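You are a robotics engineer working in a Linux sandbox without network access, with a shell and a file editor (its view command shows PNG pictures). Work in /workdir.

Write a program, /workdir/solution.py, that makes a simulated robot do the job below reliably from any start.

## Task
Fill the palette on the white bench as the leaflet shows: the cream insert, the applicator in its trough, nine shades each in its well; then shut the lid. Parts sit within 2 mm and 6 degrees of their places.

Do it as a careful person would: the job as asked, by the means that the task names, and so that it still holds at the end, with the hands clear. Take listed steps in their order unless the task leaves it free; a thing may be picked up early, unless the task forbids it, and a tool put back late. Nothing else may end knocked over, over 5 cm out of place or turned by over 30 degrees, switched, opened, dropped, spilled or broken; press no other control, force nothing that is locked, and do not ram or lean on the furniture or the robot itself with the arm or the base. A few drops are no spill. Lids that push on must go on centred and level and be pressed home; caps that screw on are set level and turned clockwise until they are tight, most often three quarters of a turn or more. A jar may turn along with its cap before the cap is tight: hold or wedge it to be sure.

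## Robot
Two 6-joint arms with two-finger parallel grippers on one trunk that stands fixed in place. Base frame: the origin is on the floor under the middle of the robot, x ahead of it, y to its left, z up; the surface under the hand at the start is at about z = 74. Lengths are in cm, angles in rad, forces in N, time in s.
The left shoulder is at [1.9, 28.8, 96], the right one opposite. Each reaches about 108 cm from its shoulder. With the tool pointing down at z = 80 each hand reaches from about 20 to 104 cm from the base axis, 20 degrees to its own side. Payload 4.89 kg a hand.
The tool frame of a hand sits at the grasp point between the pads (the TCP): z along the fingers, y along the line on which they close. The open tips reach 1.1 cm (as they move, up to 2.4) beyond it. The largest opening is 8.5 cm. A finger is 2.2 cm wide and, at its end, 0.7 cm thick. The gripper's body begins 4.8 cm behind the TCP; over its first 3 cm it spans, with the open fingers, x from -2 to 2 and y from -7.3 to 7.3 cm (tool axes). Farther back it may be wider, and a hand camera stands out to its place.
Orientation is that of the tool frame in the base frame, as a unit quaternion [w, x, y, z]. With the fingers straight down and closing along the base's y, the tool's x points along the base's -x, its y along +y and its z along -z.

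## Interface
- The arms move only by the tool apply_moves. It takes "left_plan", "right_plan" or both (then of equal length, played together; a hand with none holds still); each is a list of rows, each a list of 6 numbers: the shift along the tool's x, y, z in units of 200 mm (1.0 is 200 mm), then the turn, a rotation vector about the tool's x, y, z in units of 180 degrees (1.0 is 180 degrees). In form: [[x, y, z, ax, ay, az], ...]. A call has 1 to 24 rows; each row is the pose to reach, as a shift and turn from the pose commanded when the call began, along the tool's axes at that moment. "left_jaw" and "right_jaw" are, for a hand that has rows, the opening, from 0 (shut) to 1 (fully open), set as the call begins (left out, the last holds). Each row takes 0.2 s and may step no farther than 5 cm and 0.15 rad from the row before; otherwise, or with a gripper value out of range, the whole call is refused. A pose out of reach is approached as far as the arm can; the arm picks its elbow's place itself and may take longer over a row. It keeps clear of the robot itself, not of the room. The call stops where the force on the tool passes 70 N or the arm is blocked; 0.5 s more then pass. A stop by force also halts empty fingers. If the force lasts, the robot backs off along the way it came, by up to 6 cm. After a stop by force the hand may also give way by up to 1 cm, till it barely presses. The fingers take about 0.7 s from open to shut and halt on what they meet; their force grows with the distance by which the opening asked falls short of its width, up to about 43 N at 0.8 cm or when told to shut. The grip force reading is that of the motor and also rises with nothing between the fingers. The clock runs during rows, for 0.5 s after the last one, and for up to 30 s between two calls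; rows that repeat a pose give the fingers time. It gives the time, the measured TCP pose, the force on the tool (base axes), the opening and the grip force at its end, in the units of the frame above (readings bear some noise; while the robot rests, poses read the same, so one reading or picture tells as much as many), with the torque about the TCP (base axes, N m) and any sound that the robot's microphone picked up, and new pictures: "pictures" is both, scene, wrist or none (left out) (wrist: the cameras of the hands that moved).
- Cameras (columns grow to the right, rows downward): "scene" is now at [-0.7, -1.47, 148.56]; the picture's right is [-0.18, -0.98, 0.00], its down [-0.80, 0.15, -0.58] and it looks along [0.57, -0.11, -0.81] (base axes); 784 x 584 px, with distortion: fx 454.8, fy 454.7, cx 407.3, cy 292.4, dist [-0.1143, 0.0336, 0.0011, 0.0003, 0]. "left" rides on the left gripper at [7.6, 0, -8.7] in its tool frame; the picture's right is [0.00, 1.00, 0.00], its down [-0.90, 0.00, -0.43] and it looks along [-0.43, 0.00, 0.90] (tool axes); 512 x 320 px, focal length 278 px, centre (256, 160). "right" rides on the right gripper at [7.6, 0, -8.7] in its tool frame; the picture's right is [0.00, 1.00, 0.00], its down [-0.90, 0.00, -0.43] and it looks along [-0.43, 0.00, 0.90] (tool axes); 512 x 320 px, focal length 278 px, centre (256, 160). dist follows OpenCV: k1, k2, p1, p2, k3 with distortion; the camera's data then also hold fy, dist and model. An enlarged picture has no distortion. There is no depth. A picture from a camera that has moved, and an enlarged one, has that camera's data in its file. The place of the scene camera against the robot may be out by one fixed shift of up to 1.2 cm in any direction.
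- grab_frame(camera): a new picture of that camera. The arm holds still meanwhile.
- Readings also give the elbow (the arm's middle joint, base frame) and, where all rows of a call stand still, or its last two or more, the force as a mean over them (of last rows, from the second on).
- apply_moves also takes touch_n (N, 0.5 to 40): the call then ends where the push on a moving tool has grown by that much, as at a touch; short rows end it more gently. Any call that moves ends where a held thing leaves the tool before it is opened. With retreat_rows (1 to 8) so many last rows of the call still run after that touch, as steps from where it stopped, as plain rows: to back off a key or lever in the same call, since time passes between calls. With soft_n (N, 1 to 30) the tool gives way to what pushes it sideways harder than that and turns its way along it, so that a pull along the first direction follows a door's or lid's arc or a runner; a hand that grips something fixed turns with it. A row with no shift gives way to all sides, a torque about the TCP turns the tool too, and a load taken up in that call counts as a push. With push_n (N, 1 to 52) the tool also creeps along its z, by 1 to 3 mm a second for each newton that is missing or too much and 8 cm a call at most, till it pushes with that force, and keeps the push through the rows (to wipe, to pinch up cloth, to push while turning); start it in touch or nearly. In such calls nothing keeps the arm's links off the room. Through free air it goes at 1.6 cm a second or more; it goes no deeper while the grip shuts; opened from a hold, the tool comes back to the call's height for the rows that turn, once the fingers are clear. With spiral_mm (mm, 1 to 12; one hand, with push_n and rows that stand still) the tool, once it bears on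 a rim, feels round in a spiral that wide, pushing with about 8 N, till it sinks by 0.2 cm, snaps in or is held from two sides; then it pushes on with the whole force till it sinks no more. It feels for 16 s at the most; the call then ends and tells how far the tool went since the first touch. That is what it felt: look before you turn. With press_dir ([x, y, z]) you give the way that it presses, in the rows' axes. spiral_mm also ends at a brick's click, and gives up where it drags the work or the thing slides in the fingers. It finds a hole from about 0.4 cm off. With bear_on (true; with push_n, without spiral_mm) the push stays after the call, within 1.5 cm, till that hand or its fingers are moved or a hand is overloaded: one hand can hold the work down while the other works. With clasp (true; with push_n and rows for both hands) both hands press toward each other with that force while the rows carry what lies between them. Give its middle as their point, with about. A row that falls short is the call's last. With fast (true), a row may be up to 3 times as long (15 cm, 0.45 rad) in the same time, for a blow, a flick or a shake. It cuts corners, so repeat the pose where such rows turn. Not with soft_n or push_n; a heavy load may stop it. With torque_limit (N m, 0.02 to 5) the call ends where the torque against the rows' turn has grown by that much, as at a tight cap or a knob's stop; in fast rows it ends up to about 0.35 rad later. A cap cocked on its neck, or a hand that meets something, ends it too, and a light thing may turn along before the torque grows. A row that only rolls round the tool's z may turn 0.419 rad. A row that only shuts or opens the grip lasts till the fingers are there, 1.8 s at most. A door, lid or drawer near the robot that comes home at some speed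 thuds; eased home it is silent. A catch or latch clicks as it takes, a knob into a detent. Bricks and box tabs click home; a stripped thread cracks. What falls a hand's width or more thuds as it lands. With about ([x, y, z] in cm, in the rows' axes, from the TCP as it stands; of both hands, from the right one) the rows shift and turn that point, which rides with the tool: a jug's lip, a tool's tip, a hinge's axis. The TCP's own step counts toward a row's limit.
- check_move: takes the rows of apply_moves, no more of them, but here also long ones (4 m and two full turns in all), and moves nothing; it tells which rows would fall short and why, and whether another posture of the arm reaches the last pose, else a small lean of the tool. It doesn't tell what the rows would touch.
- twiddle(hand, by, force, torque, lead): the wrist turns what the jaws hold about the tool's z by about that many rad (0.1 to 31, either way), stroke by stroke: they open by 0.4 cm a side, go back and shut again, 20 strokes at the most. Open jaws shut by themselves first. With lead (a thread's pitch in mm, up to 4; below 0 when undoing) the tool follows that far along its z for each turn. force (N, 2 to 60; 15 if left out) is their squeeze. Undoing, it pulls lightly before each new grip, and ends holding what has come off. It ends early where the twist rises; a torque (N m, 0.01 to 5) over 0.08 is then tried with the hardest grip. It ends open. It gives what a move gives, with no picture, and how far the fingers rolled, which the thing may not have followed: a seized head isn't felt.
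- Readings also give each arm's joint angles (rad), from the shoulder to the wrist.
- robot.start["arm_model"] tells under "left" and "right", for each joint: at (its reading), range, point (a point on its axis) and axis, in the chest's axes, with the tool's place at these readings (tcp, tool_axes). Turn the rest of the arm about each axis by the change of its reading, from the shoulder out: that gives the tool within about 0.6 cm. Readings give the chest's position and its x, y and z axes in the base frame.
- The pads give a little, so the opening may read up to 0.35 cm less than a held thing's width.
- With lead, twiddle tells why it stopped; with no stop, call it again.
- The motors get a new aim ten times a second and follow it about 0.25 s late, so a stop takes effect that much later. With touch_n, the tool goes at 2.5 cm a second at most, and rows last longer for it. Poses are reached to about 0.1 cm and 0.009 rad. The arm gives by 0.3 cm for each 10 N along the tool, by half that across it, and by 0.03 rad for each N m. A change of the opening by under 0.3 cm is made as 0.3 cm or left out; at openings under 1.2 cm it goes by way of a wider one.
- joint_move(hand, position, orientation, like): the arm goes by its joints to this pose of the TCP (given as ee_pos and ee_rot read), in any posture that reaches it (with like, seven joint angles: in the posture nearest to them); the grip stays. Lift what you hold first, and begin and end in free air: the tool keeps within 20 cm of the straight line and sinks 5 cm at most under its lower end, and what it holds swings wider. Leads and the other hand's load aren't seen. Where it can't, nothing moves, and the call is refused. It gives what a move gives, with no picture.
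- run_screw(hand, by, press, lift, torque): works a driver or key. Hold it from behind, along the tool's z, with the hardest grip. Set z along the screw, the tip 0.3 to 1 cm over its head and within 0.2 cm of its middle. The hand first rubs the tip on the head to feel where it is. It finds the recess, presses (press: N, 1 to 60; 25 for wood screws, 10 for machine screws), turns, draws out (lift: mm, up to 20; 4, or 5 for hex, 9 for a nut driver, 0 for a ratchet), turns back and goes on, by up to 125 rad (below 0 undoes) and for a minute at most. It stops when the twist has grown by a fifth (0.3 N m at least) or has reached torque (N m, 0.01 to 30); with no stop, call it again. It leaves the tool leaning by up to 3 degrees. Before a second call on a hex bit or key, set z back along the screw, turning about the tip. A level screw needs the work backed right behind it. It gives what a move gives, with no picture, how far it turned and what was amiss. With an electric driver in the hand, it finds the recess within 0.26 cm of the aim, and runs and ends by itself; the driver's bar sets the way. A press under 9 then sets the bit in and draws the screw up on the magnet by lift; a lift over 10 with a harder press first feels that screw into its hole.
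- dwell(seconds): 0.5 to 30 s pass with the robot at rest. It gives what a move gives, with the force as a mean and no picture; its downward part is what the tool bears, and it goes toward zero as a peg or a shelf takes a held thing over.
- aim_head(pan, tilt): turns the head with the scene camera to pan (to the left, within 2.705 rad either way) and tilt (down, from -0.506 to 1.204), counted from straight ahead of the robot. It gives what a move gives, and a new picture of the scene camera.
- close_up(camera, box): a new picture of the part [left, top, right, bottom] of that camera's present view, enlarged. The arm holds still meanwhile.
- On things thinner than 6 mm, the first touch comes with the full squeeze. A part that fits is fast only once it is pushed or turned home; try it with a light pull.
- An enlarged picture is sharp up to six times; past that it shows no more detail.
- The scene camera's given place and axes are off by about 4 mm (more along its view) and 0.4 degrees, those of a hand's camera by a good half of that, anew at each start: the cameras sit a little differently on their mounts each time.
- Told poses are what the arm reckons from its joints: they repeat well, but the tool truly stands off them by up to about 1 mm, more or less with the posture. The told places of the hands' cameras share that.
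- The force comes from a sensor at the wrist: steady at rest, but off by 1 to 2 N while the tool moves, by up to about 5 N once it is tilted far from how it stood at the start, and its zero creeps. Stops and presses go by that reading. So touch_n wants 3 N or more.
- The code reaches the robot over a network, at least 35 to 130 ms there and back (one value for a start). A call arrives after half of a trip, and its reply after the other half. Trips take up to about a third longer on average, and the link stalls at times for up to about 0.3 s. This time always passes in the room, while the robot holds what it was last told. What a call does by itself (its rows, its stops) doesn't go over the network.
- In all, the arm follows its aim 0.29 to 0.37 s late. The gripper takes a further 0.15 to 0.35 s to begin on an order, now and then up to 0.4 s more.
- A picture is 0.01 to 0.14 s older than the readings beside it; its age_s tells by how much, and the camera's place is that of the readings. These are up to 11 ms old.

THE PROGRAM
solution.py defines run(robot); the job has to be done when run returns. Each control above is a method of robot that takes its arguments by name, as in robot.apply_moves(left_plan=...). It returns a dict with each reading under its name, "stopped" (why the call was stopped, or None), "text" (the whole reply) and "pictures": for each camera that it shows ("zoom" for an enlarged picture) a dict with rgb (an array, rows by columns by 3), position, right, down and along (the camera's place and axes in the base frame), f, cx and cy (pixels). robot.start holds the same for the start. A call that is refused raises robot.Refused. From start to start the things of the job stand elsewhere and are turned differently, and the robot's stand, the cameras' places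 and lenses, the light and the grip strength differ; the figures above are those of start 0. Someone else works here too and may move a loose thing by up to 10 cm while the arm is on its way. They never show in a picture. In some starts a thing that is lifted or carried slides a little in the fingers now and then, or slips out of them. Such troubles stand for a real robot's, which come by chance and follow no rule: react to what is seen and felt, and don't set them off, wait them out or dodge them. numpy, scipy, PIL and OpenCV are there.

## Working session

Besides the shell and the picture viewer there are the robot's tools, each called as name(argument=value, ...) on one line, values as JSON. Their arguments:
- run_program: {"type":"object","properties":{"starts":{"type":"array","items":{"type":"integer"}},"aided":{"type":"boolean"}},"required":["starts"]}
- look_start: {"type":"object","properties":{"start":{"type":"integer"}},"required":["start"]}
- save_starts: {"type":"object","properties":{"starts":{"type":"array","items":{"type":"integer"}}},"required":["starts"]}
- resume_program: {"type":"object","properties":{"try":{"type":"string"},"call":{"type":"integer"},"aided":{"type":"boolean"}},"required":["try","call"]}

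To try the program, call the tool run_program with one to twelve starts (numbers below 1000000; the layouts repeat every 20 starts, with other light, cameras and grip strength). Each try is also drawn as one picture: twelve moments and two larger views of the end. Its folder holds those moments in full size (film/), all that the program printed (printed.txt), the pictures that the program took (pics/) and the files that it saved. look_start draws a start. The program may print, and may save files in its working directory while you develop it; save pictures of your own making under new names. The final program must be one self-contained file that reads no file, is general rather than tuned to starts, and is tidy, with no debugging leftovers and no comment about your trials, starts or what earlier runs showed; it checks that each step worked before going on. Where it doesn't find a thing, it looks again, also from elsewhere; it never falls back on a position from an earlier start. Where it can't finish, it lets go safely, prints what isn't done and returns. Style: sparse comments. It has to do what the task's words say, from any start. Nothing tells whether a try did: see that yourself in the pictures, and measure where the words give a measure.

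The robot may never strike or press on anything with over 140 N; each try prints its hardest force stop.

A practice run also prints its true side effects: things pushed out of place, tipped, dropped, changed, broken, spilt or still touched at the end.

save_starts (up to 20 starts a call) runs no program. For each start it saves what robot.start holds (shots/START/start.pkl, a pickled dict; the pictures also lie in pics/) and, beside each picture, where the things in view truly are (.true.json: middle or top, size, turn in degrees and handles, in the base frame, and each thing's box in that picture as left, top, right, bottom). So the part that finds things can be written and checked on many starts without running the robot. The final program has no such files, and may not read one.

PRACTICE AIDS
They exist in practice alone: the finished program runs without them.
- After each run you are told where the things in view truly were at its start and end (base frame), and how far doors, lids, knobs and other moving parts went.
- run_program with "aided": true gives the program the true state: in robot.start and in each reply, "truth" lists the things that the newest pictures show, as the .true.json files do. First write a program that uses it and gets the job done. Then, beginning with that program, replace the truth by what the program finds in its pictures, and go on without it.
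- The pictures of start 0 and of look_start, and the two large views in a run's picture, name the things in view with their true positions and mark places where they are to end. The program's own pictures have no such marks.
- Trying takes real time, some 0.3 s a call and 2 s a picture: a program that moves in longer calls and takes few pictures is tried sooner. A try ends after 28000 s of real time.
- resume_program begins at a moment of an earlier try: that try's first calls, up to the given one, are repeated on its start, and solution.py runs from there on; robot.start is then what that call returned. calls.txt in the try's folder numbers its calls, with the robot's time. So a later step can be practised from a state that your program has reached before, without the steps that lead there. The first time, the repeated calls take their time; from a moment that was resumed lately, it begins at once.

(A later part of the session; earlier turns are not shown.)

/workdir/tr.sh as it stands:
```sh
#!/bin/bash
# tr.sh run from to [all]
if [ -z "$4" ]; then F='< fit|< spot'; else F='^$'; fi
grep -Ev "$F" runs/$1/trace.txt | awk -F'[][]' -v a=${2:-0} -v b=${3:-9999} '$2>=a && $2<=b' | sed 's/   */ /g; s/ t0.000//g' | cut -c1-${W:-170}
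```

run_program(starts=[109,129,209,9,114,134,113,117,102,121], aided=true)

```text
start 109: the program ran to its end; ended at 2827 s after 1485 calls; force stops 0; side effects: none; picture: runs/060_start109/film.png
truly, at the start (base frame, cm): papaya palette middle [52.7, -10.1, 74.6], turned -13.0 degrees; nine well insert middle [62.1, -35.3, 75.4], turned -92.0 degrees; square ivory matte pan middle [45.5, 22.1, 75.5], turned -88.0 degrees; round peach metallic pan middle [52.7, -35.0, 75.5], turned -92.0 degrees; square lemon shimmer pan middle [46.9, -28.1, 75.5], turned -92.0 degrees; square pink metallic pan middle [52.0, 8.8, 75.5], turned -88.0 degrees; round coral red matte pan middle [45.7, 15.3, 75.5], turned -88.0 degrees; square marigold satin pan middle [46.5, -41.7, 75.5], turned -92.0 degrees; square lilac matte pan middle [51.5, 22.4, 75.5], turned -88.0 degrees; round berry glitter pan middle [52.9, -28.2, 75.5], turned -92.0 degrees; round cocoa satin pan middle [46.0, 8.5, 75.5], turned -88.0 degrees; sponge applicator middle [61.4, 15.9, 75.6], turned -178.0 degrees; papaya palette lid middle [55.5, 2.5, 79.7], turned to 140.0 degrees (shut 0.0, open 140.0); square fern shimmer pan middle [51.7, 15.6, 75.5], turned -88.0 degrees; left eyeshadow tray middle [55.3, 15.7, 74.8], turned -88.0 degrees; square lagoon matte pan middle [52.5, -41.8, 75.5], turned -92.0 degrees
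truly, at the end (base frame, cm): papaya palette middle [54.0, -11.6, 74.6], turned -29.0 degrees; nine well insert middle [54.6, -10.8, 74.9], turned -119.0 degrees; square ivory matte pan middle [53.3, -6.2, 74.9], turned -119.0 degrees; round peach metallic pan middle [56.2, -7.7, 74.9], turned -119.0 degrees; square lemon shimmer pan middle [59.1, -9.5, 74.9], turned -119.0 degrees; square pink metallic pan middle [51.6, -9.1, 74.9], turned -29.0 degrees; round coral red matte pan middle [54.5, -10.7, 74.9], turned -101.0 degrees; square marigold satin pan middle [57.4, -12.3, 75.3], turned 153.0 degrees; square lilac matte pan middle [51.6, 22.4, 75.5], turned -88.0 degrees; round berry glitter pan middle [57.5, -12.4, 74.9], turned -45.0 degrees; round cocoa satin pan middle [46.1, 8.5, 75.5], turned -88.0 degrees; sponge applicator middle [50.9, -16.8, 74.7], turned -120.0 degrees; square lagoon matte pan middle [52.6, -42.4, 75.5], turned -92.0 degrees; round cobalt metallic pan middle [46.8, -35.3, 75.5], turned -90.0 degrees; right eyeshadow tray middle [56.5, -35.7, 74.6], turned -92.0 degrees
truly, parts that move: papaya palette lid turns from 0 (shut) to 140 (open) degrees: 140 at the start, 140 to 140 on the way, 140 at the end
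Stopped: the marigold won't sit in its place. Not done: marigold, lilac, berry, cocoa, lid.

start 129: the program ran to its end; ended at 984 s after 549 calls; force stops 0; side effects: none; picture: runs/060_start129/film.png
truly, at the start (base frame, cm): papaya palette middle [52.7, -10.2, 74.6], turned -13.0 degrees; nine well insert middle [62.1, -35.3, 75.4], turned -92.0 degrees; square ivory matte pan middle [45.5, 22.1, 75.5], turned -88.0 degrees; round peach metallic pan middle [52.7, -35.1, 75.5], turned -92.0 degrees; square lemon shimmer pan middle [46.9, -28.1, 75.5], turned -92.0 degrees; square pink metallic pan middle [52.0, 8.7, 75.5], turned -88.0 degrees; round coral red matte pan middle [45.7, 15.3, 75.5], turned -88.0 degrees; square marigold satin pan middle [46.5, -41.7, 75.5], turned -92.0 degrees; square lilac matte pan middle [51.5, 22.3, 75.5], turned -88.0 degrees; round berry glitter pan middle [52.9, -28.3, 75.5], turned -92.0 degrees; round cocoa satin pan middle [46.0, 8.5, 75.5], turned -88.0 degrees; sponge applicator middle [61.4, 15.9, 75.6], turned -178.0 degrees; papaya palette lid middle [55.5, 2.5, 79.7], turned to 140.0 degrees (shut 0.0, open 140.0); round cobalt metallic pan middle [46.7, -34.9, 75.5], turned -92.0 degrees; square lagoon matte pan middle [52.5, -41.9, 75.5], turned -92.0 degrees; square fern shimmer pan middle [51.7, 15.5, 75.5], turned -88.0 degrees
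truly, at the end (base frame, cm): papaya palette middle [52.8, -13.7, 74.6], turned -8.0 degrees; nine well insert middle [53.0, -12.6, 74.9], turned 172.0 degrees; square ivory matte pan middle [50.1, -8.8, 74.9], turned -99.0 degrees; round peach metallic pan middle [53.5, -9.3, 74.9], turned -98.0 degrees; square lemon shimmer pan middle [56.8, -9.8, 74.9], turned -98.0 degrees; square pink metallic pan middle [49.6, -12.2, 74.9], turned -8.0 degrees; round coral red matte pan middle [52.9, -12.7, 74.9], turned -98.0 degrees; square marigold satin pan middle [56.4, -13.0, 74.9], turned -98.0 degrees; square lilac matte pan middle [49.1, -15.5, 74.9], turned -98.0 degrees; round berry glitter pan middle [52.5, -16.0, 74.9], turned -98.0 degrees; round cocoa satin pan middle [55.8, -16.4, 74.9], turned -98.0 degrees; sponge applicator middle [51.8, -19.4, 74.7], turned -98.0 degrees; square lagoon matte pan middle [52.5, -42.4, 75.5], turned -92.0 degrees; round cobalt metallic pan middle [46.8, -35.4, 75.5], turned -92.0 degrees; right eyeshadow tray middle [56.4, -35.7, 74.6], turned -92.0 degrees
truly, parts that move: papaya palette lid turns from 0 (shut) to 140 (open) degrees: 140 at the start, -0 to 140 on the way, -0 at the end

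start 209: the program ran to its end; ended at 1022 s after 561 calls; force stops 0; side effects: none; picture: runs/060_start209/film.png
truly, at the start (base frame, cm): papaya palette middle [52.7, -10.1, 74.6], turned -13.0 degrees; nine well insert middle [62.1, -35.3, 75.4], turned -92.0 degrees; square ivory matte pan middle [45.5, 22.1, 75.5], turned -88.0 degrees; round peach metallic pan middle [52.7, -35.0, 75.5], turned -92.0 degrees; square lemon shimmer pan middle [46.9, -28.1, 75.5], turned -92.0 degrees; square pink metallic pan middle [52.0, 8.8, 75.5], turned -88.0 degrees; round coral red matte pan middle [45.7, 15.3, 75.5], turned -88.0 degrees; square marigold satin pan middle [46.5, -41.7, 75.5], turned -92.0 degrees; square lilac matte pan middle [51.5, 22.4, 75.5], turned -88.0 degrees; round berry glitter pan middle [52.9, -28.2, 75.5], turned -92.0 degrees; round cocoa satin pan middle [46.0, 8.5, 75.5], turned -88.0 degrees; sponge applicator middle [61.4, 15.9, 75.6], turned -178.0 degrees; square lagoon matte pan middle [52.5, -41.8, 75.5], turned -92.0 degrees; round cobalt metallic pan middle [46.7, -34.9, 75.5], turned -92.0 degrees; papaya palette lid middle [55.5, 2.5, 79.7], turned to 140.0 degrees (shut 0.0, open 140.0); right eyeshadow tray middle [56.3, -35.1, 74.6], turned -92.0 degrees
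truly, at the end (base frame, cm): papaya palette middle [52.5, -13.3, 74.6], turned -9.0 degrees; nine well insert middle [52.7, -12.3, 74.9], turned 171.0 degrees; square ivory matte pan middle [49.8, -8.5, 74.9], turned -99.0 degrees; round peach metallic pan middle [53.1, -9.0, 74.9], turned -99.0 degrees; square lemon shimmer pan middle [56.5, -9.4, 74.9], turned -98.0 degrees; square pink metallic pan middle [49.4, -11.7, 74.9], turned -9.0 degrees; round coral red matte pan middle [52.6, -12.3, 74.9], turned -99.0 degrees; square marigold satin pan middle [56.0, -12.8, 74.9], turned -99.0 degrees; square lilac matte pan middle [48.7, -15.1, 74.9], turned -99.0 degrees; round berry glitter pan middle [52.1, -15.7, 74.9], turned -99.0 degrees; round cocoa satin pan middle [55.5, -16.1, 74.9], turned -98.0 degrees; sponge applicator middle [51.7, -19.0, 74.7], turned -98.0 degrees; square lagoon matte pan middle [52.5, -42.0, 75.5], turned -92.0 degrees; round cobalt metallic pan middle [46.7, -35.1, 75.5], turned -92.0 degrees; right eyeshadow tray middle [56.3, -35.3, 74.6], turned -92.0 degrees
truly, parts that move: papaya palette lid turns from 0 (shut) to 140 (open) degrees: 140 at the start, -0 to 140 on the way, -0 at the end

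start 9: the program ran to its end; ended at 1038 s after 597 calls; force stops 0; side effects: none; picture: runs/060_start9/film.png
truly, at the start (base frame, cm): papaya palette middle [52.7, -10.1, 74.6], turned -13.0 degrees; nine well insert middle [62.1, -35.3, 75.4], turned -92.0 degrees; square ivory matte pan middle [45.5, 22.1, 75.5], turned -88.0 degrees; round peach metallic pan middle [52.7, -35.0, 75.5], turned -92.0 degrees; square lemon shimmer pan middle [46.9, -28.1, 75.5], turned -92.0 degrees; square pink metallic pan middle [52.0, 8.8, 75.5], turned -88.0 degrees; round coral red matte pan middle [45.7, 15.3, 75.5], turned -88.0 degrees; square marigold satin pan middle [46.5, -41.7, 75.5], turned -92.0 degrees; square lilac matte pan middle [51.5, 22.4, 75.5], turned -88.0 degrees; round berry glitter pan middle [52.9, -28.2, 75.5], turned -92.0 degrees; round cocoa satin pan middle [46.0, 8.5, 75.5], turned -88.0 degrees; sponge applicator middle [61.4, 15.9, 75.6], turned -178.0 degrees; square lagoon matte pan middle [52.5, -41.8, 75.5], turned -92.0 degrees; round cobalt metallic pan middle [46.7, -34.9, 75.5], turned -92.0 degrees; papaya palette lid middle [55.5, 2.5, 79.7], turned to 140.0 degrees (shut 0.0, open 140.0); right eyeshadow tray middle [56.3, -35.1, 74.6], turned -92.0 degrees
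truly, at the end (base frame, cm): papaya palette middle [51.5, -13.1, 74.6], turned -9.0 degrees; nine well insert middle [51.7, -12.0, 74.9], turned 172.0 degrees; square ivory matte pan middle [48.8, -8.2, 74.9], turned -99.0 degrees; round peach metallic pan middle [52.2, -8.7, 74.9], turned -99.0 degrees; square lemon shimmer pan middle [55.5, -9.2, 74.9], turned -99.0 degrees; square pink metallic pan middle [48.3, -11.5, 74.9], turned -9.0 degrees; round coral red matte pan middle [51.7, -12.0, 74.9], turned -105.0 degrees; square marigold satin pan middle [55.0, -12.6, 74.9], turned -99.0 degrees; square lilac matte pan middle [47.8, -14.8, 74.9], turned -98.0 degrees; round berry glitter pan middle [51.1, -15.4, 74.9], turned -99.0 degrees; round cocoa satin pan middle [54.5, -15.9, 74.9], turned -80.0 degrees; sponge applicator middle [50.6, -18.8, 74.7], turned -99.0 degrees; square lagoon matte pan middle [52.5, -41.9, 75.5], turned -92.0 degrees; round cobalt metallic pan middle [46.7, -35.0, 75.5], turned -92.0 degrees; right eyeshadow tray middle [56.3, -35.3, 74.6], turned -92.0 degrees
truly, parts that move: papaya palette lid turns from 0 (shut) to 140 (open) degrees: 140 at the start, -0 to 140 on the way, -0 at the end

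start 114: the program ran to its end; ended at 1233 s after 677 calls; force stops 0; side effects: none; picture: runs/060_start114/film.png
truly, at the start (base frame, cm): papaya palette middle [38.5, -11.6, 74.6], turned -160.0 degrees; nine well insert middle [51.6, -39.6, 75.4], turned -93.0 degrees; square ivory matte pan middle [39.0, 24.7, 75.5], turned -91.0 degrees; round peach metallic pan middle [42.2, -39.2, 75.5], turned -93.0 degrees; square lemon shimmer pan middle [36.5, -32.1, 75.5], turned -93.0 degrees; square pink metallic pan middle [44.8, 11.0, 75.5], turned -91.0 degrees; round coral red matte pan middle [38.9, 17.9, 75.5], turned -91.0 degrees; square marigold satin pan middle [35.9, -45.7, 75.5], turned -93.0 degrees; square lilac matte pan middle [45.0, 24.6, 75.5], turned -91.0 degrees; round berry glitter pan middle [42.5, -32.4, 75.5], turned -93.0 degrees; round cocoa satin pan middle [38.8, 11.1, 75.5], turned -91.0 degrees; sponge applicator middle [54.6, 17.6, 75.6], turned 179.0 degrees; leaflet middle [76.7, -17.0, 87.3], turned -83.0 degrees; papaya palette lid middle [42.9, -23.8, 79.7], turned to 140.0 degrees (shut 0.0, open 140.0); square lagoon matte pan middle [41.9, -46.0, 75.5], turned -93.0 degrees; square fern shimmer pan middle [44.9, 17.8, 75.5], turned -91.0 degrees
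truly, at the end (base frame, cm): papaya palette middle [39.3, -10.2, 74.6], turned -161.0 degrees; nine well insert middle [39.6, -11.2, 74.9], turned -161.0 degrees; square ivory matte pan middle [43.9, -13.3, 74.9], turned 20.0 degrees; round peach metallic pan middle [40.7, -14.4, 74.9], turned -70.0 degrees; square lemon shimmer pan middle [37.6, -15.5, 74.9], turned -161.0 degrees; square pink metallic pan middle [42.8, -10.1, 74.9], turned -70.0 degrees; round coral red matte pan middle [39.6, -11.2, 74.9], turned -71.0 degrees; square marigold satin pan middle [36.4, -12.3, 74.9], turned -71.0 degrees; square lilac matte pan middle [41.6, -6.8, 74.9], turned -71.0 degrees; round berry glitter pan middle [38.6, -8.0, 74.9], turned -161.0 degrees; round cocoa satin pan middle [35.3, -9.2, 74.9], turned -71.0 degrees; sponge applicator middle [37.3, -4.9, 74.7], turned 110.0 degrees; square lagoon matte pan middle [41.9, -46.0, 75.5], turned -93.0 degrees; right eyeshadow tray middle [45.8, -39.3, 74.6], turned -93.0 degrees; round cobalt metallic pan middle [36.2, -38.9, 75.5], turned -93.0 degrees
truly, parts that move: papaya palette lid turns from 0 (shut) to 140 (open) degrees: 140 at the start, -0 to 140 on the way, -0 at the end

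start 134: the program ran to its end; ended at 943 s after 520 calls; force stops 1, the hardest at 70 N; side effects: none; picture: runs/060_start134/film.png
truly, at the start (base frame, cm): papaya palette middle [38.5, -11.6, 74.6], turned -160.0 degrees; nine well insert middle [51.6, -39.6, 75.4], turned -93.0 degrees; square ivory matte pan middle [39.0, 24.7, 75.5], turned -91.0 degrees; round peach metallic pan middle [42.2, -39.2, 75.5], turned -93.0 degrees; square lemon shimmer pan middle [36.5, -32.1, 75.5], turned -93.0 degrees; square pink metallic pan middle [44.8, 11.0, 75.5], turned -91.0 degrees; round coral red matte pan middle [38.9, 17.9, 75.5], turned -91.0 degrees; square marigold satin pan middle [35.9, -45.7, 75.5], turned -93.0 degrees; square lilac matte pan middle [45.0, 24.6, 75.5], turned -91.0 degrees; round berry glitter pan middle [42.5, -32.4, 75.5], turned -93.0 degrees; round cocoa satin pan middle [38.8, 11.1, 75.5], turned -91.0 degrees; sponge applicator middle [54.6, 17.6, 75.6], turned 179.0 degrees; square lagoon matte pan middle [41.9, -46.0, 75.5], turned -93.0 degrees; round cobalt metallic pan middle [36.2, -38.9, 75.5], turned -93.0 degrees; right eyeshadow tray middle [45.8, -39.4, 74.6], turned -93.0 degrees; papaya palette lid middle [42.9, -23.8, 79.7], turned to 140.0 degrees (shut 0.0, open 140.0)
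truly, at the end (base frame, cm): papaya palette middle [38.4, -10.0, 74.6], turned -167.0 degrees; nine well insert middle [38.6, -11.0, 74.9], turned -168.0 degrees; square ivory matte pan middle [42.7, -13.6, 74.9], turned -77.0 degrees; round peach metallic pan middle [39.4, -14.3, 74.9], turned -84.0 degrees; square lemon shimmer pan middle [36.1, -15.0, 74.9], turned -168.0 degrees; square pink metallic pan middle [41.9, -10.3, 74.9], turned -78.0 degrees; round coral red matte pan middle [38.7, -11.0, 74.9], turned -78.0 degrees; square marigold satin pan middle [35.3, -11.7, 74.9], turned -78.0 degrees; square lilac matte pan middle [41.2, -6.9, 74.9], turned -78.0 degrees; round berry glitter pan middle [37.9, -7.8, 74.9], turned -165.0 degrees; round cocoa satin pan middle [34.6, -8.3, 74.9], turned -78.0 degrees; sponge applicator middle [37.1, -4.4, 74.7], turned 103.0 degrees; square lagoon matte pan middle [41.9, -46.0, 75.5], turned -93.0 degrees; right eyeshadow tray middle [45.8, -39.4, 74.6], turned -93.0 degrees; round cobalt metallic pan middle [36.2, -38.9, 75.5], turned -93.0 degrees
truly, parts that move: papaya palette lid turns from 0 (shut) to 140 (open) degrees: 140 at the start, -0 to 140 on the way, -0 at the end

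start 113: the program ran to its end; ended at 1421 s after 739 calls; force stops 0; side effects: none; picture: runs/060_start113/film.png
truly, at the start (base frame, cm): papaya palette middle [44.2, 3.3, 74.6], turned 17.0 degrees; nine well insert middle [56.4, -23.6, 75.4], turned -77.0 degrees; square ivory matte pan middle [39.4, 37.9, 75.5], turned -78.0 degrees; round peach metallic pan middle [47.3, -25.7, 75.5], turned -77.0 degrees; square lemon shimmer pan middle [39.9, -20.4, 75.5], turned -77.0 degrees; square pink metallic pan middle [48.1, 25.9, 75.5], turned -78.0 degrees; round coral red matte pan middle [40.8, 31.3, 75.5], turned -78.0 degrees; square marigold satin pan middle [42.9, -33.7, 75.5], turned -77.0 degrees; square lilac matte pan middle [45.3, 39.2, 75.5], turned -78.0 degrees; round berry glitter pan middle [45.7, -19.1, 75.5], turned -77.0 degrees; round cocoa satin pan middle [42.2, 24.6, 75.5], turned -78.0 degrees; sponge applicator middle [56.1, 34.5, 75.6], turned -168.0 degrees; square lagoon matte pan middle [48.8, -32.3, 75.5], turned -77.0 degrees; right eyeshadow tray middle [50.8, -24.9, 74.6], turned -77.0 degrees; round cobalt metallic pan middle [41.4, -27.0, 75.5], turned -77.0 degrees; left eyeshadow tray middle [50.2, 33.3, 74.8], turned -78.0 degrees
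truly, at the end (base frame, cm): papaya palette middle [46.0, -0.7, 74.6], turned 12.0 degrees; nine well insert middle [45.7, 0.4, 74.9], turned 12.0 degrees; square ivory matte pan middle [41.7, 2.9, 74.9], turned 11.0 degrees; round peach metallic pan middle [45.0, 3.6, 74.9], turned -61.0 degrees; square lemon shimmer pan middle [48.4, 4.4, 74.9], turned 11.0 degrees; square pink metallic pan middle [42.5, -0.2, 74.9], turned 12.0 degrees; round coral red matte pan middle [45.7, 0.4, 74.9], turned -65.0 degrees; square marigold satin pan middle [49.1, 1.0, 74.9], turned -78.0 degrees; square lilac matte pan middle [43.1, -3.7, 74.9], turned -78.0 degrees; round berry glitter pan middle [46.5, -2.9, 74.9], turned -63.0 degrees; round cocoa satin pan middle [52.1, 26.3, 74.6], turned -72.0 degrees; sponge applicator middle [47.0, -6.3, 74.7], turned -79.0 degrees; square lagoon matte pan middle [48.8, -32.3, 75.5], turned -77.0 degrees; square fern shimmer pan middle [47.6, 31.6, 75.5], turned -77.0 degrees; left eyeshadow tray middle [51.1, 32.4, 74.8], turned -77.0 degrees; round cobalt metallic pan middle [41.4, -27.0, 75.5], turned -77.0 degrees
truly, parts that move: papaya palette lid turns from 0 (shut) to 140 (open) degrees: 140 at the start, 140 to 140 on the way, 140 at the end
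Stopped: the cocoa can't be picked up. Not done: cocoa, lid.

start 117: the program ran to its end; ended at 1134 s after 634 calls; force stops 0; side effects: none; picture: runs/060_start117/film.png
truly, at the start (base frame, cm): papaya palette middle [63.6, 1.0, 74.6], turned -173.0 degrees; nine well insert middle [73.3, -28.7, 75.4], turned -88.0 degrees; square ivory matte pan middle [56.3, 36.7, 75.5], turned -102.0 degrees; round peach metallic pan middle [63.9, -29.0, 75.5], turned -88.0 degrees; square lemon shimmer pan middle [57.7, -22.3, 75.5], turned -88.0 degrees; square pink metallic pan middle [59.5, 22.2, 75.5], turned -102.0 degrees; round coral red matte pan middle [55.0, 30.0, 75.5], turned -102.0 degrees; square marigold satin pan middle [58.1, -35.9, 75.5], turned -88.0 degrees; square lilac matte pan middle [62.2, 35.5, 75.5], turned -102.0 degrees; round berry glitter pan middle [63.7, -22.2, 75.5], turned -88.0 degrees; round cocoa satin pan middle [53.6, 23.4, 75.5], turned -102.0 degrees; sponge applicator middle [70.3, 26.9, 75.6], turned 168.0 degrees; round cobalt metallic pan middle [57.9, -29.1, 75.5], turned -88.0 degrees; square lagoon matte pan middle [64.1, -35.7, 75.5], turned -88.0 degrees; square fern shimmer pan middle [60.9, 28.8, 75.5], turned -102.0 degrees; right eyeshadow tray middle [67.5, -28.8, 74.6], turned -88.0 degrees
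truly, at the end (base frame, cm): papaya palette middle [63.7, 1.1, 74.6], turned -174.0 degrees; nine well insert middle [63.8, 0.1, 74.9], turned 5.0 degrees; square ivory matte pan middle [67.6, -2.9, 74.9], turned -85.0 degrees; round peach metallic pan middle [64.1, -3.3, 74.9], turned -85.0 degrees; square lemon shimmer pan middle [60.8, -3.5, 74.9], turned -175.0 degrees; square pink metallic pan middle [67.2, 0.4, 74.9], turned -85.0 degrees; round coral red matte pan middle [63.8, 0.1, 74.9], turned -97.0 degrees; square marigold satin pan middle [60.4, -0.1, 74.9], turned -85.0 degrees; square lilac matte pan middle [66.8, 3.8, 74.9], turned -85.0 degrees; round berry glitter pan middle [63.6, 3.5, 74.9], turned -157.0 degrees; round cocoa satin pan middle [60.1, 3.2, 74.9], turned -96.0 degrees; sponge applicator middle [63.0, 6.9, 74.7], turned 95.0 degrees; square lagoon matte pan middle [64.1, -35.7, 75.5], turned -88.0 degrees; round cobalt metallic pan middle [57.9, -29.1, 75.5], turned -88.0 degrees; square fern shimmer pan middle [60.9, 28.8, 75.5], turned -101.0 degrees; left eyeshadow tray middle [64.4, 28.1, 74.8], turned -101.0 degrees
truly, parts that move: papaya palette lid turns from 0 (shut) to 140 (open) degrees: 140 at the start, -0 to 140 on the way, -0 at the end

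start 102: the program ran to its end; ended at 1179 s after 653 calls; force stops 0; side effects: none; picture: runs/060_start102/film.png
truly, at the start (base frame, cm): papaya palette middle [70.0, -5.7, 74.6], turned -154.0 degrees; nine well insert middle [73.2, -32.1, 75.4], turned -83.0 degrees; square ivory matte pan middle [56.4, 29.0, 75.5], turned -83.0 degrees; round peach metallic pan middle [63.8, -33.3, 75.5], turned -83.0 degrees; square lemon shimmer pan middle [57.0, -27.3, 75.5], turned -83.0 degrees; square pink metallic pan middle [64.1, 16.2, 75.5], turned -83.0 degrees; round coral red matte pan middle [57.3, 22.2, 75.5], turned -83.0 degrees; square marigold satin pan middle [58.7, -40.8, 75.5], turned -83.0 degrees; square lilac matte pan middle [62.4, 29.7, 75.5], turned -83.0 degrees; round berry glitter pan middle [63.0, -26.5, 75.5], turned -83.0 degrees; round cocoa satin pan middle [58.1, 15.5, 75.5], turned -83.0 degrees; sponge applicator middle [72.8, 24.1, 75.6], turned -173.0 degrees; square fern shimmer pan middle [63.2, 23.0, 75.5], turned -83.0 degrees; left eyeshadow tray middle [66.8, 23.4, 74.8], turned -83.0 degrees; square lagoon matte pan middle [64.7, -40.0, 75.5], turned -83.0 degrees; round cobalt metallic pan middle [57.9, -34.0, 75.5], turned -83.0 degrees
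truly, at the end (base frame, cm): papaya palette middle [70.2, -5.7, 74.6], turned -155.0 degrees; nine well insert middle [70.6, -6.7, 74.9], turned -154.0 degrees; square ivory matte pan middle [75.1, -8.3, 74.9], turned -64.0 degrees; round peach metallic pan middle [72.1, -9.8, 74.9], turned -58.0 degrees; square lemon shimmer pan middle [69.0, -11.2, 74.9], turned -65.0 degrees; square pink metallic pan middle [73.6, -5.2, 74.9], turned -64.0 degrees; round coral red matte pan middle [70.7, -6.7, 74.9], turned -58.0 degrees; square marigold satin pan middle [67.5, -8.1, 74.9], turned -64.0 degrees; square lilac matte pan middle [72.3, -2.1, 74.9], turned -64.0 degrees; round berry glitter pan middle [69.1, -3.6, 74.9], turned -57.0 degrees; round cocoa satin pan middle [66.1, -5.1, 74.9], turned -58.0 degrees; sponge applicator middle [67.6, -0.5, 74.7], turned 113.0 degrees; square lagoon matte pan middle [64.7, -40.0, 75.5], turned -83.0 degrees; round cobalt metallic pan middle [57.9, -34.0, 75.5], turned -83.0 degrees; right eyeshadow tray middle [67.4, -32.8, 74.6], turned -83.0 degrees
truly, parts that move: papaya palette lid turns from 0 (shut) to 140 (open) degrees: 140 at the start, -0 to 140 on the way, -0 at the end

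start 121: the program ran to its end; ended at 1028 s after 574 calls; force stops 0; side effects: none; picture: runs/060_start121/film.png
truly, at the start (base frame, cm): papaya palette middle [42.5, -9.0, 74.6], turned -174.0 degrees; nine well insert middle [56.2, -34.4, 75.4], turned -86.0 degrees; square ivory matte pan middle [44.3, 30.7, 75.5], turned -95.0 degrees; round peach metallic pan middle [46.8, -35.0, 75.5], turned -86.0 degrees; square lemon shimmer pan middle [40.4, -28.6, 75.5], turned -86.0 degrees; square pink metallic pan middle [49.2, 16.7, 75.5], turned -95.0 degrees; round coral red matte pan middle [43.8, 23.9, 75.5], turned -95.0 degrees; square marigold satin pan middle [41.3, -42.2, 75.5], turned -86.0 degrees; square lilac matte pan middle [50.3, 30.2, 75.5], turned -95.0 degrees; round cocoa satin pan middle [43.2, 17.2, 75.5], turned -95.0 degrees; sponge applicator middle [59.4, 22.7, 75.6], turned 175.0 degrees; square lagoon matte pan middle [47.2, -41.8, 75.5], turned -86.0 degrees; square fern shimmer pan middle [49.7, 23.5, 75.5], turned -95.0 degrees; right eyeshadow tray middle [50.4, -34.7, 74.6], turned -86.0 degrees; left eyeshadow tray middle [53.3, 23.2, 74.8], turned -95.0 degrees; round cobalt metallic pan middle [40.8, -35.4, 75.5], turned -86.0 degrees
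truly, at the end (base frame, cm): papaya palette middle [42.4, -5.9, 74.6], turned -173.0 degrees; nine well insert middle [42.6, -6.8, 74.9], turned -173.0 degrees; square ivory matte pan middle [46.5, -9.7, 74.9], turned 7.0 degrees; round peach metallic pan middle [43.0, -10.3, 74.9], turned -137.0 degrees; square lemon shimmer pan middle [39.6, -10.6, 74.9], turned -173.0 degrees; square pink metallic pan middle [46.0, -6.5, 74.9], turned -83.0 degrees; round coral red matte pan middle [42.7, -6.8, 74.9], turned -83.0 degrees; square marigold satin pan middle [39.3, -7.3, 74.9], turned -82.0 degrees; square lilac matte pan middle [45.5, -3.0, 74.9], turned -82.0 degrees; round berry glitter pan middle [42.3, -3.5, 74.9], turned -173.0 degrees; round cocoa satin pan middle [38.8, -4.0, 74.9], turned -84.0 degrees; sponge applicator middle [41.7, -0.2, 74.7], turned 97.0 degrees; square lagoon matte pan middle [47.2, -41.8, 75.5], turned -86.0 degrees; right eyeshadow tray middle [50.4, -34.7, 74.6], turned -86.0 degrees; round cobalt metallic pan middle [40.8, -35.4, 75.5], turned -86.0 degrees; square fern shimmer pan middle [49.8, 23.5, 75.5], turned -95.0 degrees
truly, parts that move: papaya palette lid turns from 0 (shut) to 140 (open) degrees: 140 at the start, -0 to 140 on the way, -0 at the end
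```

```bash
cd /workdir && python3 sm.py 060 | cut -c1-420
```

```text
060_start9  inse:g+ appl:g+ ivor:g+ peac:g+ lemo:g+ pink:Dg+ OVER:+++++-+ cora:g+ mari:g+ lila:g-P-P+ OVER:++++++++-+ berr:g+ coco:g+ OVER:++++++++-+++ LID:{heard: click@583}+
      END inse 0.08 appl 0.05 ivor 0.01 peac 0.04 lemo 0.02 pink 0.06 cora 0.08 mari 0.04 lila 0.12 berr 0.06 coco 0.03 pal [51.5, -13.1] -9.0
060_start102 l inse:g+ appl:g+ ivor:g+ peac:g+ lemo:g+ pink:g+ cora:g+ mari:g-P+ OVER:+--R-L-L-R+++-+-++-+ OVER:++++-+-++-+ lila:g+ berr:g+ coco:g+ OVER:++++-+++-++++ LID:{heard: click@639}+
      END inse 0.07 appl 0.12 ivor 0.10 peac 0.08 lemo 0.05 pink 0.12 cora 0.07 mari 0.08 lila 0.05 berr 0.09 coco 0.06 pal [70.2, -5.7] -155.0
060_start109  inse:g[LOST@35]G!g+ OVER:+ appl:g+ ivor:g+ peac:g+ lemo:g-P+ OVER:++++-+ pink:DDg+ OVER:++++++ cora:g-P+ OVER:+++++-++ mari:g[LOST@496]AlTgH!Tggh?AASg-P-P-P-P-Pf-P-Agf-P-P-P-P-P-P-Ag-P-P-P-Pfff?Ag-Pf-Pf-P-Pf-P-P-
      END inse 0.15 appl 0.36 ivor 0.18 peac 0.04 lemo 0.15 pink 0.09 cora 0.02 mari 0.09 z+0.4 lila 34.45 z+0.6 berr 4.81 coco 25.72 z+0.6 pal [54.0, -11.6] -29.0
060_start113 l inse:g+ appl:g+ ivor:g+ peac:g+ lemo:g[LOST@190]AG!G!G!g-P+ OVER:+++++ pink:g+ cora:g+ mari:g+ lila:g+ berr:g+ coco:g[LOST@495]TG!G!DG!G!G!G!DDDG!G!G!
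      END inse 0.11 appl 0.20 ivor 0.07 peac 0.09 lemo 0.04 pink 0.19 cora 0.11 mari 0.03 lila 0.06 berr 0.10 coco 28.68 z-0.3 pal [46.0, -0.7] 12.0
060_start114 loo inse:g+ appl:g+ ivor:g+ peac:g+ lemo:DDg+ OVER:+?++++ pink:g+ cora:g+ mari:g+ lila:g-P+ OVER:+--R+++-+-++-+-+ OVER:+?+++-+-++-++ berr:Slg+ coco:g+ OVER:+++++-++++++ LID:{heard: click@663}+
      END inse 0.04 appl 0.19 ivor 0.06 peac 0.05 lemo 0.07 pink 0.06 cora 0.04 mari 0.03 lila 0.17 berr 0.07 coco 0.12 pal [39.3, -10.2] -161.0
060_start117 l inse:g+ appl:g+ ivor:g-P+ OVER:+??+ appl:g+ OVER:+++ peac:g+ lemo:g+ pink:g+ cora:g+ mari:g+ lila:g+ berr:g+ coco:g+ OVER:++++-+-+++-+++ LID:{heard: click@620}+
      END inse 0.05 appl 0.17 ivor 0.14 peac 0.04 lemo 0.17 pink 0.02 cora 0.05 mari 0.17 lila 0.07 berr 0.14 coco 0.09 pal [63.7, 1.1] -174.0
060_start121 l inse:g+ appl:g+ ivor:g+ peac:g+ lemo:Dg+ OVER:++++-+ pink:g-P+ OVER:++++-++ cora:g+ mari:g+ lila:g+ berr:Slg+ coco:g+ OVER:++++-+-+++-+++ LID:{heard: click@560}+
      END inse 0.16 appl 0.01 ivor 0.27 peac 0.06 lemo 0.14 pink 0.10 cora 0.22 mari 0.16 lila 0.15 berr 0.20 coco 0.06 pal [42.4, -5.9] -173.0
060_start129  inse:g+ appl:g+ ivor:g+ peac:g+ lemo:g+ pink:DDDg+ OVER:++++++ cora:g+ mari:g+ lila:g+ berr:g+ coco:g+ OVER:++++-++++-+++ LID:{heard: click@535}+
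      END inse 0.08 appl 0.20 ivor 0.05 peac 0.08 lemo 0.04 pink 0.02 cora 0.06 mari 0.16 lila 0.05 berr 0.04 coco 0.11 pal [52.8, -13.7] -8.0
060_start134 lool inse:g+ appl:g+ ivor:g+ peac:g{stopped in row 3 (right hand): the for@196}+ lemo:DDgo+ OVER:++++-+ pink:g+ cora:g+ mari:g+ lila:g+ berr:go+ coco:g+ OVER:++++-++++-+++ LID:{heard: click@506}+
      END inse 0.04 appl 0.06 ivor 0.02 peac 0.06 lemo 0.10 pink 0.05 cora 0.08 mari 0.06 lila 0.07 berr 0.09 coco 0.14 pal [38.4, -10.0] -167.0
060_start209  inse:g+ appl:g+ ivor:g+ peac:g-P+ OVER:+--R+++ OVER:++++ lemo:g+ pink:DDg+ OVER:++++-++ cora:g+ mari:g+ lila:g+ berr:g+ coco:g+ OVER:+++++++++++ LID:{heard: click@546}+
      END inse 0.05 appl 0.10 ivor 0.13 peac 0.14 lemo 0.07 pink 0.10 cora 0.07 mari 0.02 lila 0.08 berr 0.09 coco 0.05 pal [52.5, -13.3] -9.0
```

```bash
cd /workdir && grep -n '!!' runs/060_start134/trace.txt | cut -c1-250; grep -n "> fill" runs/060_start109/trace.txt runs/060_start113/trace.txt | cut -c1-120
```

```text
36:[9]   !!  left hand out of reach, approached as far as the arm can: row 14 (row 14: joint 3 at its end (1 is at the shoulder); short by 1.1 cm and 0.0 rad)
39:[13]   !!  left hand out of reach, approached as far as the arm can: row 2 (row 2: joint 3 at its end (1 is at the shoulder); short by 2.1 cm and 0.0 rad)
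257:[196]   !! stopped in row 3 (right hand): the force on the tool passed its limit at 70 N (the readings are from after the
317:[241]   !!  right hand out of reach, approached as far as the arm can: row 11 (row 11: the arm would meet the robot's body; short by 0.8 cm and 0.157 rad)
594:[420]   !!  right hand out of reach, approached as far as the arm can: row 4 (row 4: the arm would meet the robot's body; short by 0.8 cm and 0.087 rad)
758:[506]  !!  heard: click
runs/060_start109/trace.txt:39:[8] > fill  insert False
runs/060_start109/trace.txt:184:[114] > fill  applicator False
runs/060_start109/trace.txt:248:[169] > fill  ivory False
runs/060_start109/trace.txt:307:[222] > fill  peach False
runs/060_start109/trace.txt:352:[253] > fill  lemon False
runs/060_start109/trace.txt:469:[326] > fill  pink False
runs/060_start109/trace.txt:595:[402] > fill  coral False
runs/060_start109/trace.txt:727:[485] > fill  marigold False
runs/060_start113/trace.txt:45:[12] > fill  insert False
runs/060_start113/trace.txt:100:[59] > fill  applicator False
runs/060_start113/trace.txt:164:[114] > fill  ivory False
runs/060_start113/trace.txt:209:[147] > fill  peach False
runs/060_start113/trace.txt:261:[179] > fill  lemon False
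runs/060_start113/trace.txt:516:[319] > fill  pink False
runs/060_start113/trace.txt:561:[357] > fill  coral False
runs/060_start113/trace.txt:606:[387] > fill  marigold False
runs/060_start113/trace.txt:651:[416] > fill  lilac False
runs/060_start113/trace.txt:696:[452] > fill  berry False
runs/060_start113/trace.txt:741:[482] > fill  cocoa False
```

```bash
cd /workdir && W=200 ./tr.sh 060_start134 170 215 all | grep -v "spot" | cut -c1-200; sed -n 190,200p runs/060_start134/calls.txt | cut -c1-300
```

```text
[171] < fit (V53) <42.20 -39.20 75.40 y0.0> (0.30 0.30 1.00 0.01 0.01 0.10) -> (<42.16 -39.17 75.75 y-0.0> 1.00)
[171] < locate -> (V53)
[174] < fit (V53 V54) <42.16 -39.17 75.75 y-0.0> (0.30 0.30 0.60 0.20 0.20 0.10) 0.30 0.03 -> (<42.17 -39.19 75.67 y0.3 t0.005> 1.00)
[174] < measure peach (V53 V54) (<42.16 -39.17 75.75 y-0.0>) -> (<42.17 -39.19 75.67 y0.3 t0.005> 1.00)
[174] < fit (V54) <42.17 -39.19 75.67 y0.3 t0.005> (0.15 0.15 0.01 0.00 0.00 0.01) 0.15 -> (<42.16 -39.21 75.67 y0.3 t0.005> 1.00)
[174] < fit (V54) <42.22 -39.19 75.58 y0.3> (0.15 0.15 0.01 0.00 0.00 0.01) 0.15 -> (<42.21 -39.21 75.58 y0.3> 1.00)
[174] < on_perch right peach V54 <42.17 -39.19 75.67 y0.3 t0.005> -> <42.21 -39.21 75.58 y0.3>
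[176] < feel_to right <42.21 -39.09 77.43 y0.3> -> False
[177] jaw 2.20 -> 2.57 15.60 lift 0.20 <42.22 -39.12 77.40 y0.5 t0.004>
[178] < fit (V55) <42.21 -39.25 75.58 y0.5> (0.07 0.06 0.01 0.00 0.01 0.02) 0.25 -> (<42.22 -39.17 75.58 y0.5 t0.005> 1.00)
[178] < in_hand right V55 peach <-0.02 -0.12 -1.82 y-0.0 t0.004> (0.07 0.06 0.01 0.00 0.01 0.02) -> <-0.01 -0.08 -1.82 y0.0 t0.003>
[178] TRUE held peach [-0.027 0.024 -1.725] tilt 0 est <-0.01 -0.08 -1.82 y0.0 t0.003>
[178] < grip right peach <42.21 -39.21 75.58 y0.3> <42.21 -39.09 77.43 y0.3> True -> <-0.01 -0.08 -1.82 y0.0 t0.003>
[179] < route right <40.04 -15.68 78.92 y19.3> arr -> (<37.28 -39.57 78.92 y19.3> <30.33 -19.75 78.92 y19.3> <40.04 -15.68 78.92 y19.3>)
[183] < fit (V56) <40.06 -15.75 77.12 y19.2 t0.003> (0.00 0.06 0.25 0.00 0.02 0.02) 0.25 -> (<40.07 -15.76 77.12 y19.2 t0.015> 0.88)
[183] < in_hand right V56 peach <-0.01 -0.08 -1.82 y0.0 t0.003> (0.00 0.06 0.25 0.00 0.02 0.02) -> <-0.01 -0.08 -1.82 y0.0 t0.015>
[183] AIM right peach [-0.021 0.016] tips 1.42
[183] TRUE held peach [-0.054 -0.002 -1.765] tilt 0 est <-0.01 -0.08 -1.82 y0.0 t0.015>
[183] < fit (V56) <38.93 -12.55 74.94 y-160.7> (0.15 0.15 0.01 0.00 0.00 0.01) -> (<38.89 -12.58 74.95 y-160.6> 1.00)
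[183] < find_place right V56 peach -> <40.03 -15.79 75.00 y-160.6>
[187] < feel_to right <40.00 -15.69 77.57 y19.3> 0.15 -> False
[194] settle 7 [-0.016 -0.01 0.036 0. 0.002 0.002]
[195] < fit (V58) <40.04 -15.78 75.71 y19.2 t0.016> (0.00 0.06 0.25 0.00 0.02 0.02) 0.25 -> (<40.04 -15.79 75.66 y19.2 t0.027> 0.81)
[195] < in_hand right V58 peach <-0.01 -0.08 -1.82 y0.0 t0.015> (0.00 0.06 0.25 0.00 0.02 0.02) -> <-0.01 -0.08 -1.87 y0.0 t0.025>
[195] AIM right peach [-0.025 0.016] tips 0.01
[195] TRUE held peach [-0.022 0.007 -1.755] tilt 0 est <-0.01 -0.08 -1.87 y0.0 t0.025>
[195] < fit (V58) <38.89 -12.58 74.94 y-160.6> (0.15 0.15 0.01 0.00 0.00 0.01) -> (<38.91 -12.61 74.95 y-160.7> 1.00)
[195] < find_place right V58 peach -> <40.03 -15.82 75.00 y-160.7>
[196] !! stopped in row 3 (right hand): the force on the tool passed its limit at 70 N (the readings are from after the
[196] jaw 2.68 -> 2.75 0.00 lift -0.10 <40.00 -15.70 77.52 y19.2 t0.002>
[196] < put_in right peach <-0.01 -0.08 -1.82 y0.0 t0.003> -> None
[198] jaw 3.40 -> 3.40 0.00 lift -0.70 <40.04 -15.69 78.14 y19.2>
[206] < fit (V59) <38.91 -12.61 74.94 y-160.7> (0.15 0.15 0.01 0.00 0.00 0.01) -> (<38.94 -12.58 74.95 y-160.7> 1.00)
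[206] < find_place right V59 peach -> <40.06 -15.79 75.00 y-160.7>
[206] < fit (V60) <38.91 -12.61 74.94 y-160.7> (0.15 0.15 0.01 0.00 0.00 0.01) -> (<38.92 -12.57 74.95 y-160.6> 1.00)
[206] < find_place right V60 peach -> <40.05 -15.78 75.00 y-160.6>
[206] < fit (V61) <38.91 -12.61 74.94 y-160.7> (0.15 0.15 0.01 0.00 0.00 0.01) -> (<38.89 -12.57 74.95 y-160.6 t0.001> 1.00)
[206] < find_place right V61 peach -> <40.01 -15.77 75.00 y-160.6 t0.001>
[206] < fit (V59 V60 V61) <40.04 -15.78 75.00 y-160.7> (0.20 0.20 0.30 0.10 0.10 0.05) 0.20 0.01 -> (<40.03 -15.82 75.05 y-160.7 t0.013> 1.00)
[206] < measure peach (V59 V60 V61) (<40.04 -15.78 75.00 y-160.7>) (0.20 0.20 0.30 0.10 0.10 0.05) 0.20 0.01 -> (<40.03 -15.82 75.05 y-160.7 t0.013> 1.00)
[206] < check right peach (V59 V60 V61) -> <40.03 -15.82 75.05 y-160.7 t0.013>
[206] < is_seated right peach <40.03 -15.82 75.05 y-160.7 t0.013> -> True
[206] < fill -> None
[206] > fill lemon False
[206] > make_room right <function Job.pick.<locals>.<lambda> at 0x7f068a001a80> 0
[206] > slide_palette right [-0.596 1.698 0. ] 0.20
[208] < fit (V62) <38.57 -11.87 75.12 y-160.0> (0.30 0.30 0.03 0.00 0.00 0.05) 0.50 -> (<38.58 -11.67 75.10 y-160.5 t0.001> 0.98)
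[208] < measure_palette right -> V62
[211] < feel_to right <36.67 -6.24 76.62 y-70.6 t0.001> 0.10 -> True
[211] < touch_front right 0.00 -> 75.13
190 339.1 s apply_moves
191 340.9 s apply_moves
192 342.7 s apply_moves
193 344.5 s apply_moves
194 346.3 s apply_moves
195 346.4 s close_up
196 347.7 s apply_moves
197 349.4 s apply_moves
198 351.2 s apply_moves
199 353.0 s apply_moves
200 354.4 s apply_moves
```

```bash
cd /workdir && W=170 ./tr.sh 060_start113 482 800 | grep -v "measure \|settle" | cut -c1-170 | head -150
```

```text
[482] < find_place right V139 berry -> <44.92 0.96 75.04 y16.4>
[482] < find_place right V140 berry -> <44.93 0.97 75.05 y16.4>
[482] < find_place right V141 berry -> <44.95 0.99 75.04 y16.3>
[482] < check right berry (V139 V140 V141) -> <45.00 0.99 75.08 y16.3 t0.006>
[482] < is_seated right berry <45.00 0.99 75.08 y16.3 t0.006> -> True
[482] < fill -> None
[482] > fill cocoa False
[483] > locate left cocoa -1.31 False
[485] < locate -> (V142)
[488] < on_perch left cocoa V143 <42.17 24.66 75.76 y0.0 t0.017> -> <42.19 24.55 75.60 y0.0>
[490] < feel_to left <42.20 24.55 77.45 y-75.0> -> False
[491] jaw 2.20 -> 2.55 19.40 lift 0.60 <42.19 24.61 77.49 y-74.9 t0.002>
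[492] < in_hand left V144 cocoa <0.05 -0.00 -1.89 y-0.0 t0.002> (0.07 0.06 0.01 0.00 0.01 0.02) -> <0.08 -0.00 -1.89 y-0.0 t0.004>
[492] TRUE held cocoa [ 0.009 0.005 -1.815] tilt 0 est <0.08 -0.00 -1.89 y-0.0 t0.004>
[492] < grip left cocoa <42.19 24.55 75.60 y0.0> <42.20 24.55 77.45 y-75.0> True -> <0.08 -0.00 -1.89 y-0.0 t0.004>
[493] < route left <48.12 1.91 78.94 y16.3> arr -> (<48.02 27.77 78.94 y-74.9> <54.28 25.96 78.94 y-74.9> <48.12 1.91 78.94 y16.3>)
[495] !! stopped in row 4 (left hand): the held thing left the tool; the commanded pose is now the measured one
[495] < put_in left cocoa <0.08 -0.00 -1.89 y-0.0 t0.004> -> None
[497] jaw 3.40 -> 3.40 0.00 lift -0.50 <54.26 25.92 79.51 y-74.9 t0.006>
[497] > lies_face_down cocoa
[497] > locate left cocoa 0.00 True
[504] < locate -> (V145 V146 V147)
[504] < lies_face_down -> True
[504] > turn_over cocoa
[505] > locate left cocoa -1.55 True
[511] < locate -> (V148 V149 V150)
[515] > locate left cocoa -1.46 True
[522] < locate -> (V152 V153 V154)
[527] < feel_to left <47.93 26.33 76.27 y79.5 t0.600> -> True
[527] < grip left cocoa <48.09 25.60 74.53 y4.5 t0.867> <47.93 26.33 76.27 y79.5 t0.600> True -> None
[527] > locate left cocoa -1.49 True
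[535] < locate -> (V156 V157 V158)
[538] < on_perch left cocoa V159 <48.03 25.88 75.28 y-2.5 t0.031> -> <48.03 25.88 75.28 y-2.5 t0.031>
[540] < feel_to left <47.77 25.46 77.27 y-122.5> -> False
[541] jaw 2.20 -> 2.21 0.10 lift 0.00 <47.81 25.45 77.24 y-122.5 t0.006>
[542] jaw 3.40 -> 3.40 0.10 lift 0.10 <47.81 25.45 77.24 y-122.5 t0.006>
[542] < grip left cocoa <48.03 25.88 75.28 y-2.5 t0.031> <47.77 25.46 77.27 y-122.5> True -> None
[542] > locate left cocoa -1.35 True
[550] < locate -> (V160 V161 V162)
[550] > make_room left <function Job.pick.<locals>.<lambda> at 0x7f99e15f8c20> 0
[550] > slide_palette left [ 0.647 -2.207 0. ] 0.20
[552] < measure_palette left -> V163
[555] < feel_to left <45.83 -2.25 76.64 y-73.4 t0.001> 0.10 -> True
[555] < touch_front left 0.00 -> 75.15
[561] < measure_palette left -> V164
[561] < slide_palette -> None
[561] < make_room -> None
[561] > locate left cocoa -1.53 True
[567] < locate -> (V165 V166 V167)
[570] > locate left cocoa -1.40 True
[577] < locate -> (V169 V170 V171)
[581] < on_perch left cocoa V172 <48.06 25.88 75.24 y-0.6 t0.011> -> <48.06 25.88 75.24 y-0.6 t0.011>
[583] < feel_to left <47.82 26.32 77.23 y-60.6> -> False
[584] jaw 2.20 -> 2.21 0.00 lift -0.10 <47.85 26.29 77.24 y-60.5 t0.006>
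[585] jaw 3.40 -> 3.40 0.00 lift -0.10 <47.85 26.29 77.24 y-60.5 t0.006>
[585] < grip left cocoa <48.06 25.88 75.24 y-0.6 t0.011> <47.82 26.32 77.23 y-60.6> True -> None
[585] > locate left cocoa -1.58 True
[593] < locate -> (V173 V174 V175)
[598] < feel_to left <48.15 26.80 75.98 y46.2 t0.600> -> True
[598] < grip left cocoa <48.08 25.61 74.54 y1.2 t0.862> <48.15 26.80 75.98 y46.2 t0.600> False -> None
[598] > locate left cocoa -1.55 True
[606] < locate -> (V177 V178 V179)
[609] < on_perch left cocoa V180 <49.01 24.97 75.27 y-1.5 t0.030> -> <49.01 24.97 75.27 y-1.5 t0.030>
[611] < feel_to left <48.75 24.54 77.26 y-121.5> -> False
[612] jaw 2.20 -> 2.21 0.00 lift 0.90 <48.77 24.55 77.29 y-121.3 t0.008>
[613] jaw 3.40 -> 3.40 0.00 lift 1.00 <48.78 24.55 77.29 y-121.3 t0.008>
[613] < grip left cocoa <49.01 24.97 75.27 y-1.5 t0.030> <48.75 24.54 77.26 y-121.5> False -> None
[613] > locate left cocoa -1.33 True
[621] < locate -> (V181 V182 V183)
[625] < on_perch left cocoa V184 <49.02 24.98 75.22 y0.0 t0.019> -> <49.02 24.98 75.22 y0.0 t0.019>
[627] < feel_to left <49.02 24.48 77.21 y-90.0> -> False
[628] jaw 2.20 -> 2.21 0.20 lift 0.60 <49.05 24.47 77.22 y-90.2 t0.006>
[629] jaw 3.40 -> 3.40 0.00 lift 0.40 <49.05 24.47 77.22 y-90.2 t0.006>
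[629] < grip left cocoa <49.02 24.98 75.22 y0.0 t0.019> <49.02 24.48 77.21 y-90.0> False -> None
[629] > locate left cocoa -1.31 True
[637] < locate -> (V185 V186 V187)
[637] > make_room left <function Job.pick.<locals>.<lambda> at 0x7f99e1260f40> 1
[637] > slide_palette left [-1.261 -0.318 0. ] 0.28
[639] < measure_palette left -> V188
[642] < feel_to left <46.65 -4.25 76.64 y-79.8 t0.001> 0.10 -> True
[642] < touch_front left 0.00 -> 75.17
[648] < measure_palette left -> V189
[648] < slide_palette -> None
[648] < make_room -> None
[648] > locate left cocoa -1.56 True
[654] < locate -> (V190 V191 V192)
[654] > make_room left <function Job.pick.<locals>.<lambda> at 0x7f99e1523a60> 2
[654] > slide_palette left [ 1.071 -0.737 0. ] 0.36
[656] < measure_palette left -> V193
[659] < feel_to left <45.83 -4.52 76.64 y-80.3 t0.003> 0.10 -> True
[659] < touch_front left 0.00 -> 75.17
[665] < measure_palette left -> V194
[665] < slide_palette -> None
[665] < make_room -> None
[665] > locate left cocoa -1.57 True
[671] < locate -> (V195 V196 V197)
[674] < on_perch left cocoa V198 <49.01 24.97 75.26 y2.3 t0.034> -> <49.01 24.97 75.26 y2.3 t0.034>
[674] > locate left cocoa -1.53 True
[681] < locate -> (V199 V200 V201)
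[681] > make_room left <function Job.pick.<locals>.<lambda> at 0x7f99e15e53a0> 3
[681] > slide_palette left [ 0.262 -1.273 0. ] 0.44
[683] < measure_palette left -> V202
[686] < feel_to left <46.82 -5.21 76.64 y-78.5 t0.001> 0.10 -> True
[686] < touch_front left 0.00 -> 75.16
[692] < measure_palette left -> V203
[692] < slide_palette -> None
[692] < make_room -> None
[692] > locate left cocoa -1.28 True
[698] < locate -> (V204 V205 V206)
[701] < on_perch left cocoa V207 <49.02 24.97 75.27 y1.3 t0.046> -> <49.02 24.97 75.27 y1.3 t0.046>
[703] < feel_to left <49.02 24.98 77.26 y16.3> -> False
[704] jaw 2.20 -> 2.16 0.10 lift 0.90 <49.05 25.01 77.27 y16.4 t0.006>
[705] jaw 3.40 -> 3.36 0.00 lift 0.90 <49.05 25.01 77.28 y16.4 t0.006>
[705] < grip left cocoa <49.02 24.97 75.27 y1.3 t0.046> <49.02 24.98 77.26 y16.3> False -> None
[705] > locate left cocoa -1.29 True
[713] < locate -> (V208 V209 V210)
[716] < on_perch left cocoa V211 <49.01 25.00 75.28 y9.7 t0.026> -> <49.01 25.00 75.28 y9.7 t0.026>
[718] < feel_to left <49.31 25.40 77.27 y-125.3> -> False
[719] jaw 2.20 -> 2.16 0.00 lift 0.20 <49.28 25.39 77.27 y-125.5 t0.004>
[720] jaw 3.40 -> 3.36 0.10 lift 0.20 <49.28 25.39 77.27 y-125.5 t0.004>
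[720] < grip left cocoa <49.01 25.00 75.28 y9.7 t0.026> <49.31 25.40 77.27 y-125.3> False -> None
[720] > locate left cocoa -1.40 True
[728] < locate -> (V212 V213 V214)
[731] < on_perch left cocoa V215 <49.03 24.98 75.26 y1.9 t0.019> -> <49.03 24.98 75.26 y1.9 t0.019>
[733] < feel_to left <49.51 25.13 77.25 y16.9> -> False
[734] jaw 2.20 -> 2.16 0.10 lift 0.10 <49.53 25.16 77.25 y16.7 t0.003>
[735] jaw 3.40 -> 3.36 0.10 lift 0.10 <49.53 25.16 77.25 y16.7 t0.003>
[735] < grip left cocoa <49.03 24.98 75.26 y1.9 t0.019> <49.51 25.13 77.25 y16.9> False -> None
[738] END inse 0.11 appl 0.20 ivor 0.07 peac 0.09 lemo 0.04 pink 0.19 cora 0.11 mari 0.03 lila 0.06 berr 0.10 coco 28.68 z-0.3 pal [46.0, -0.7] 12.0
```

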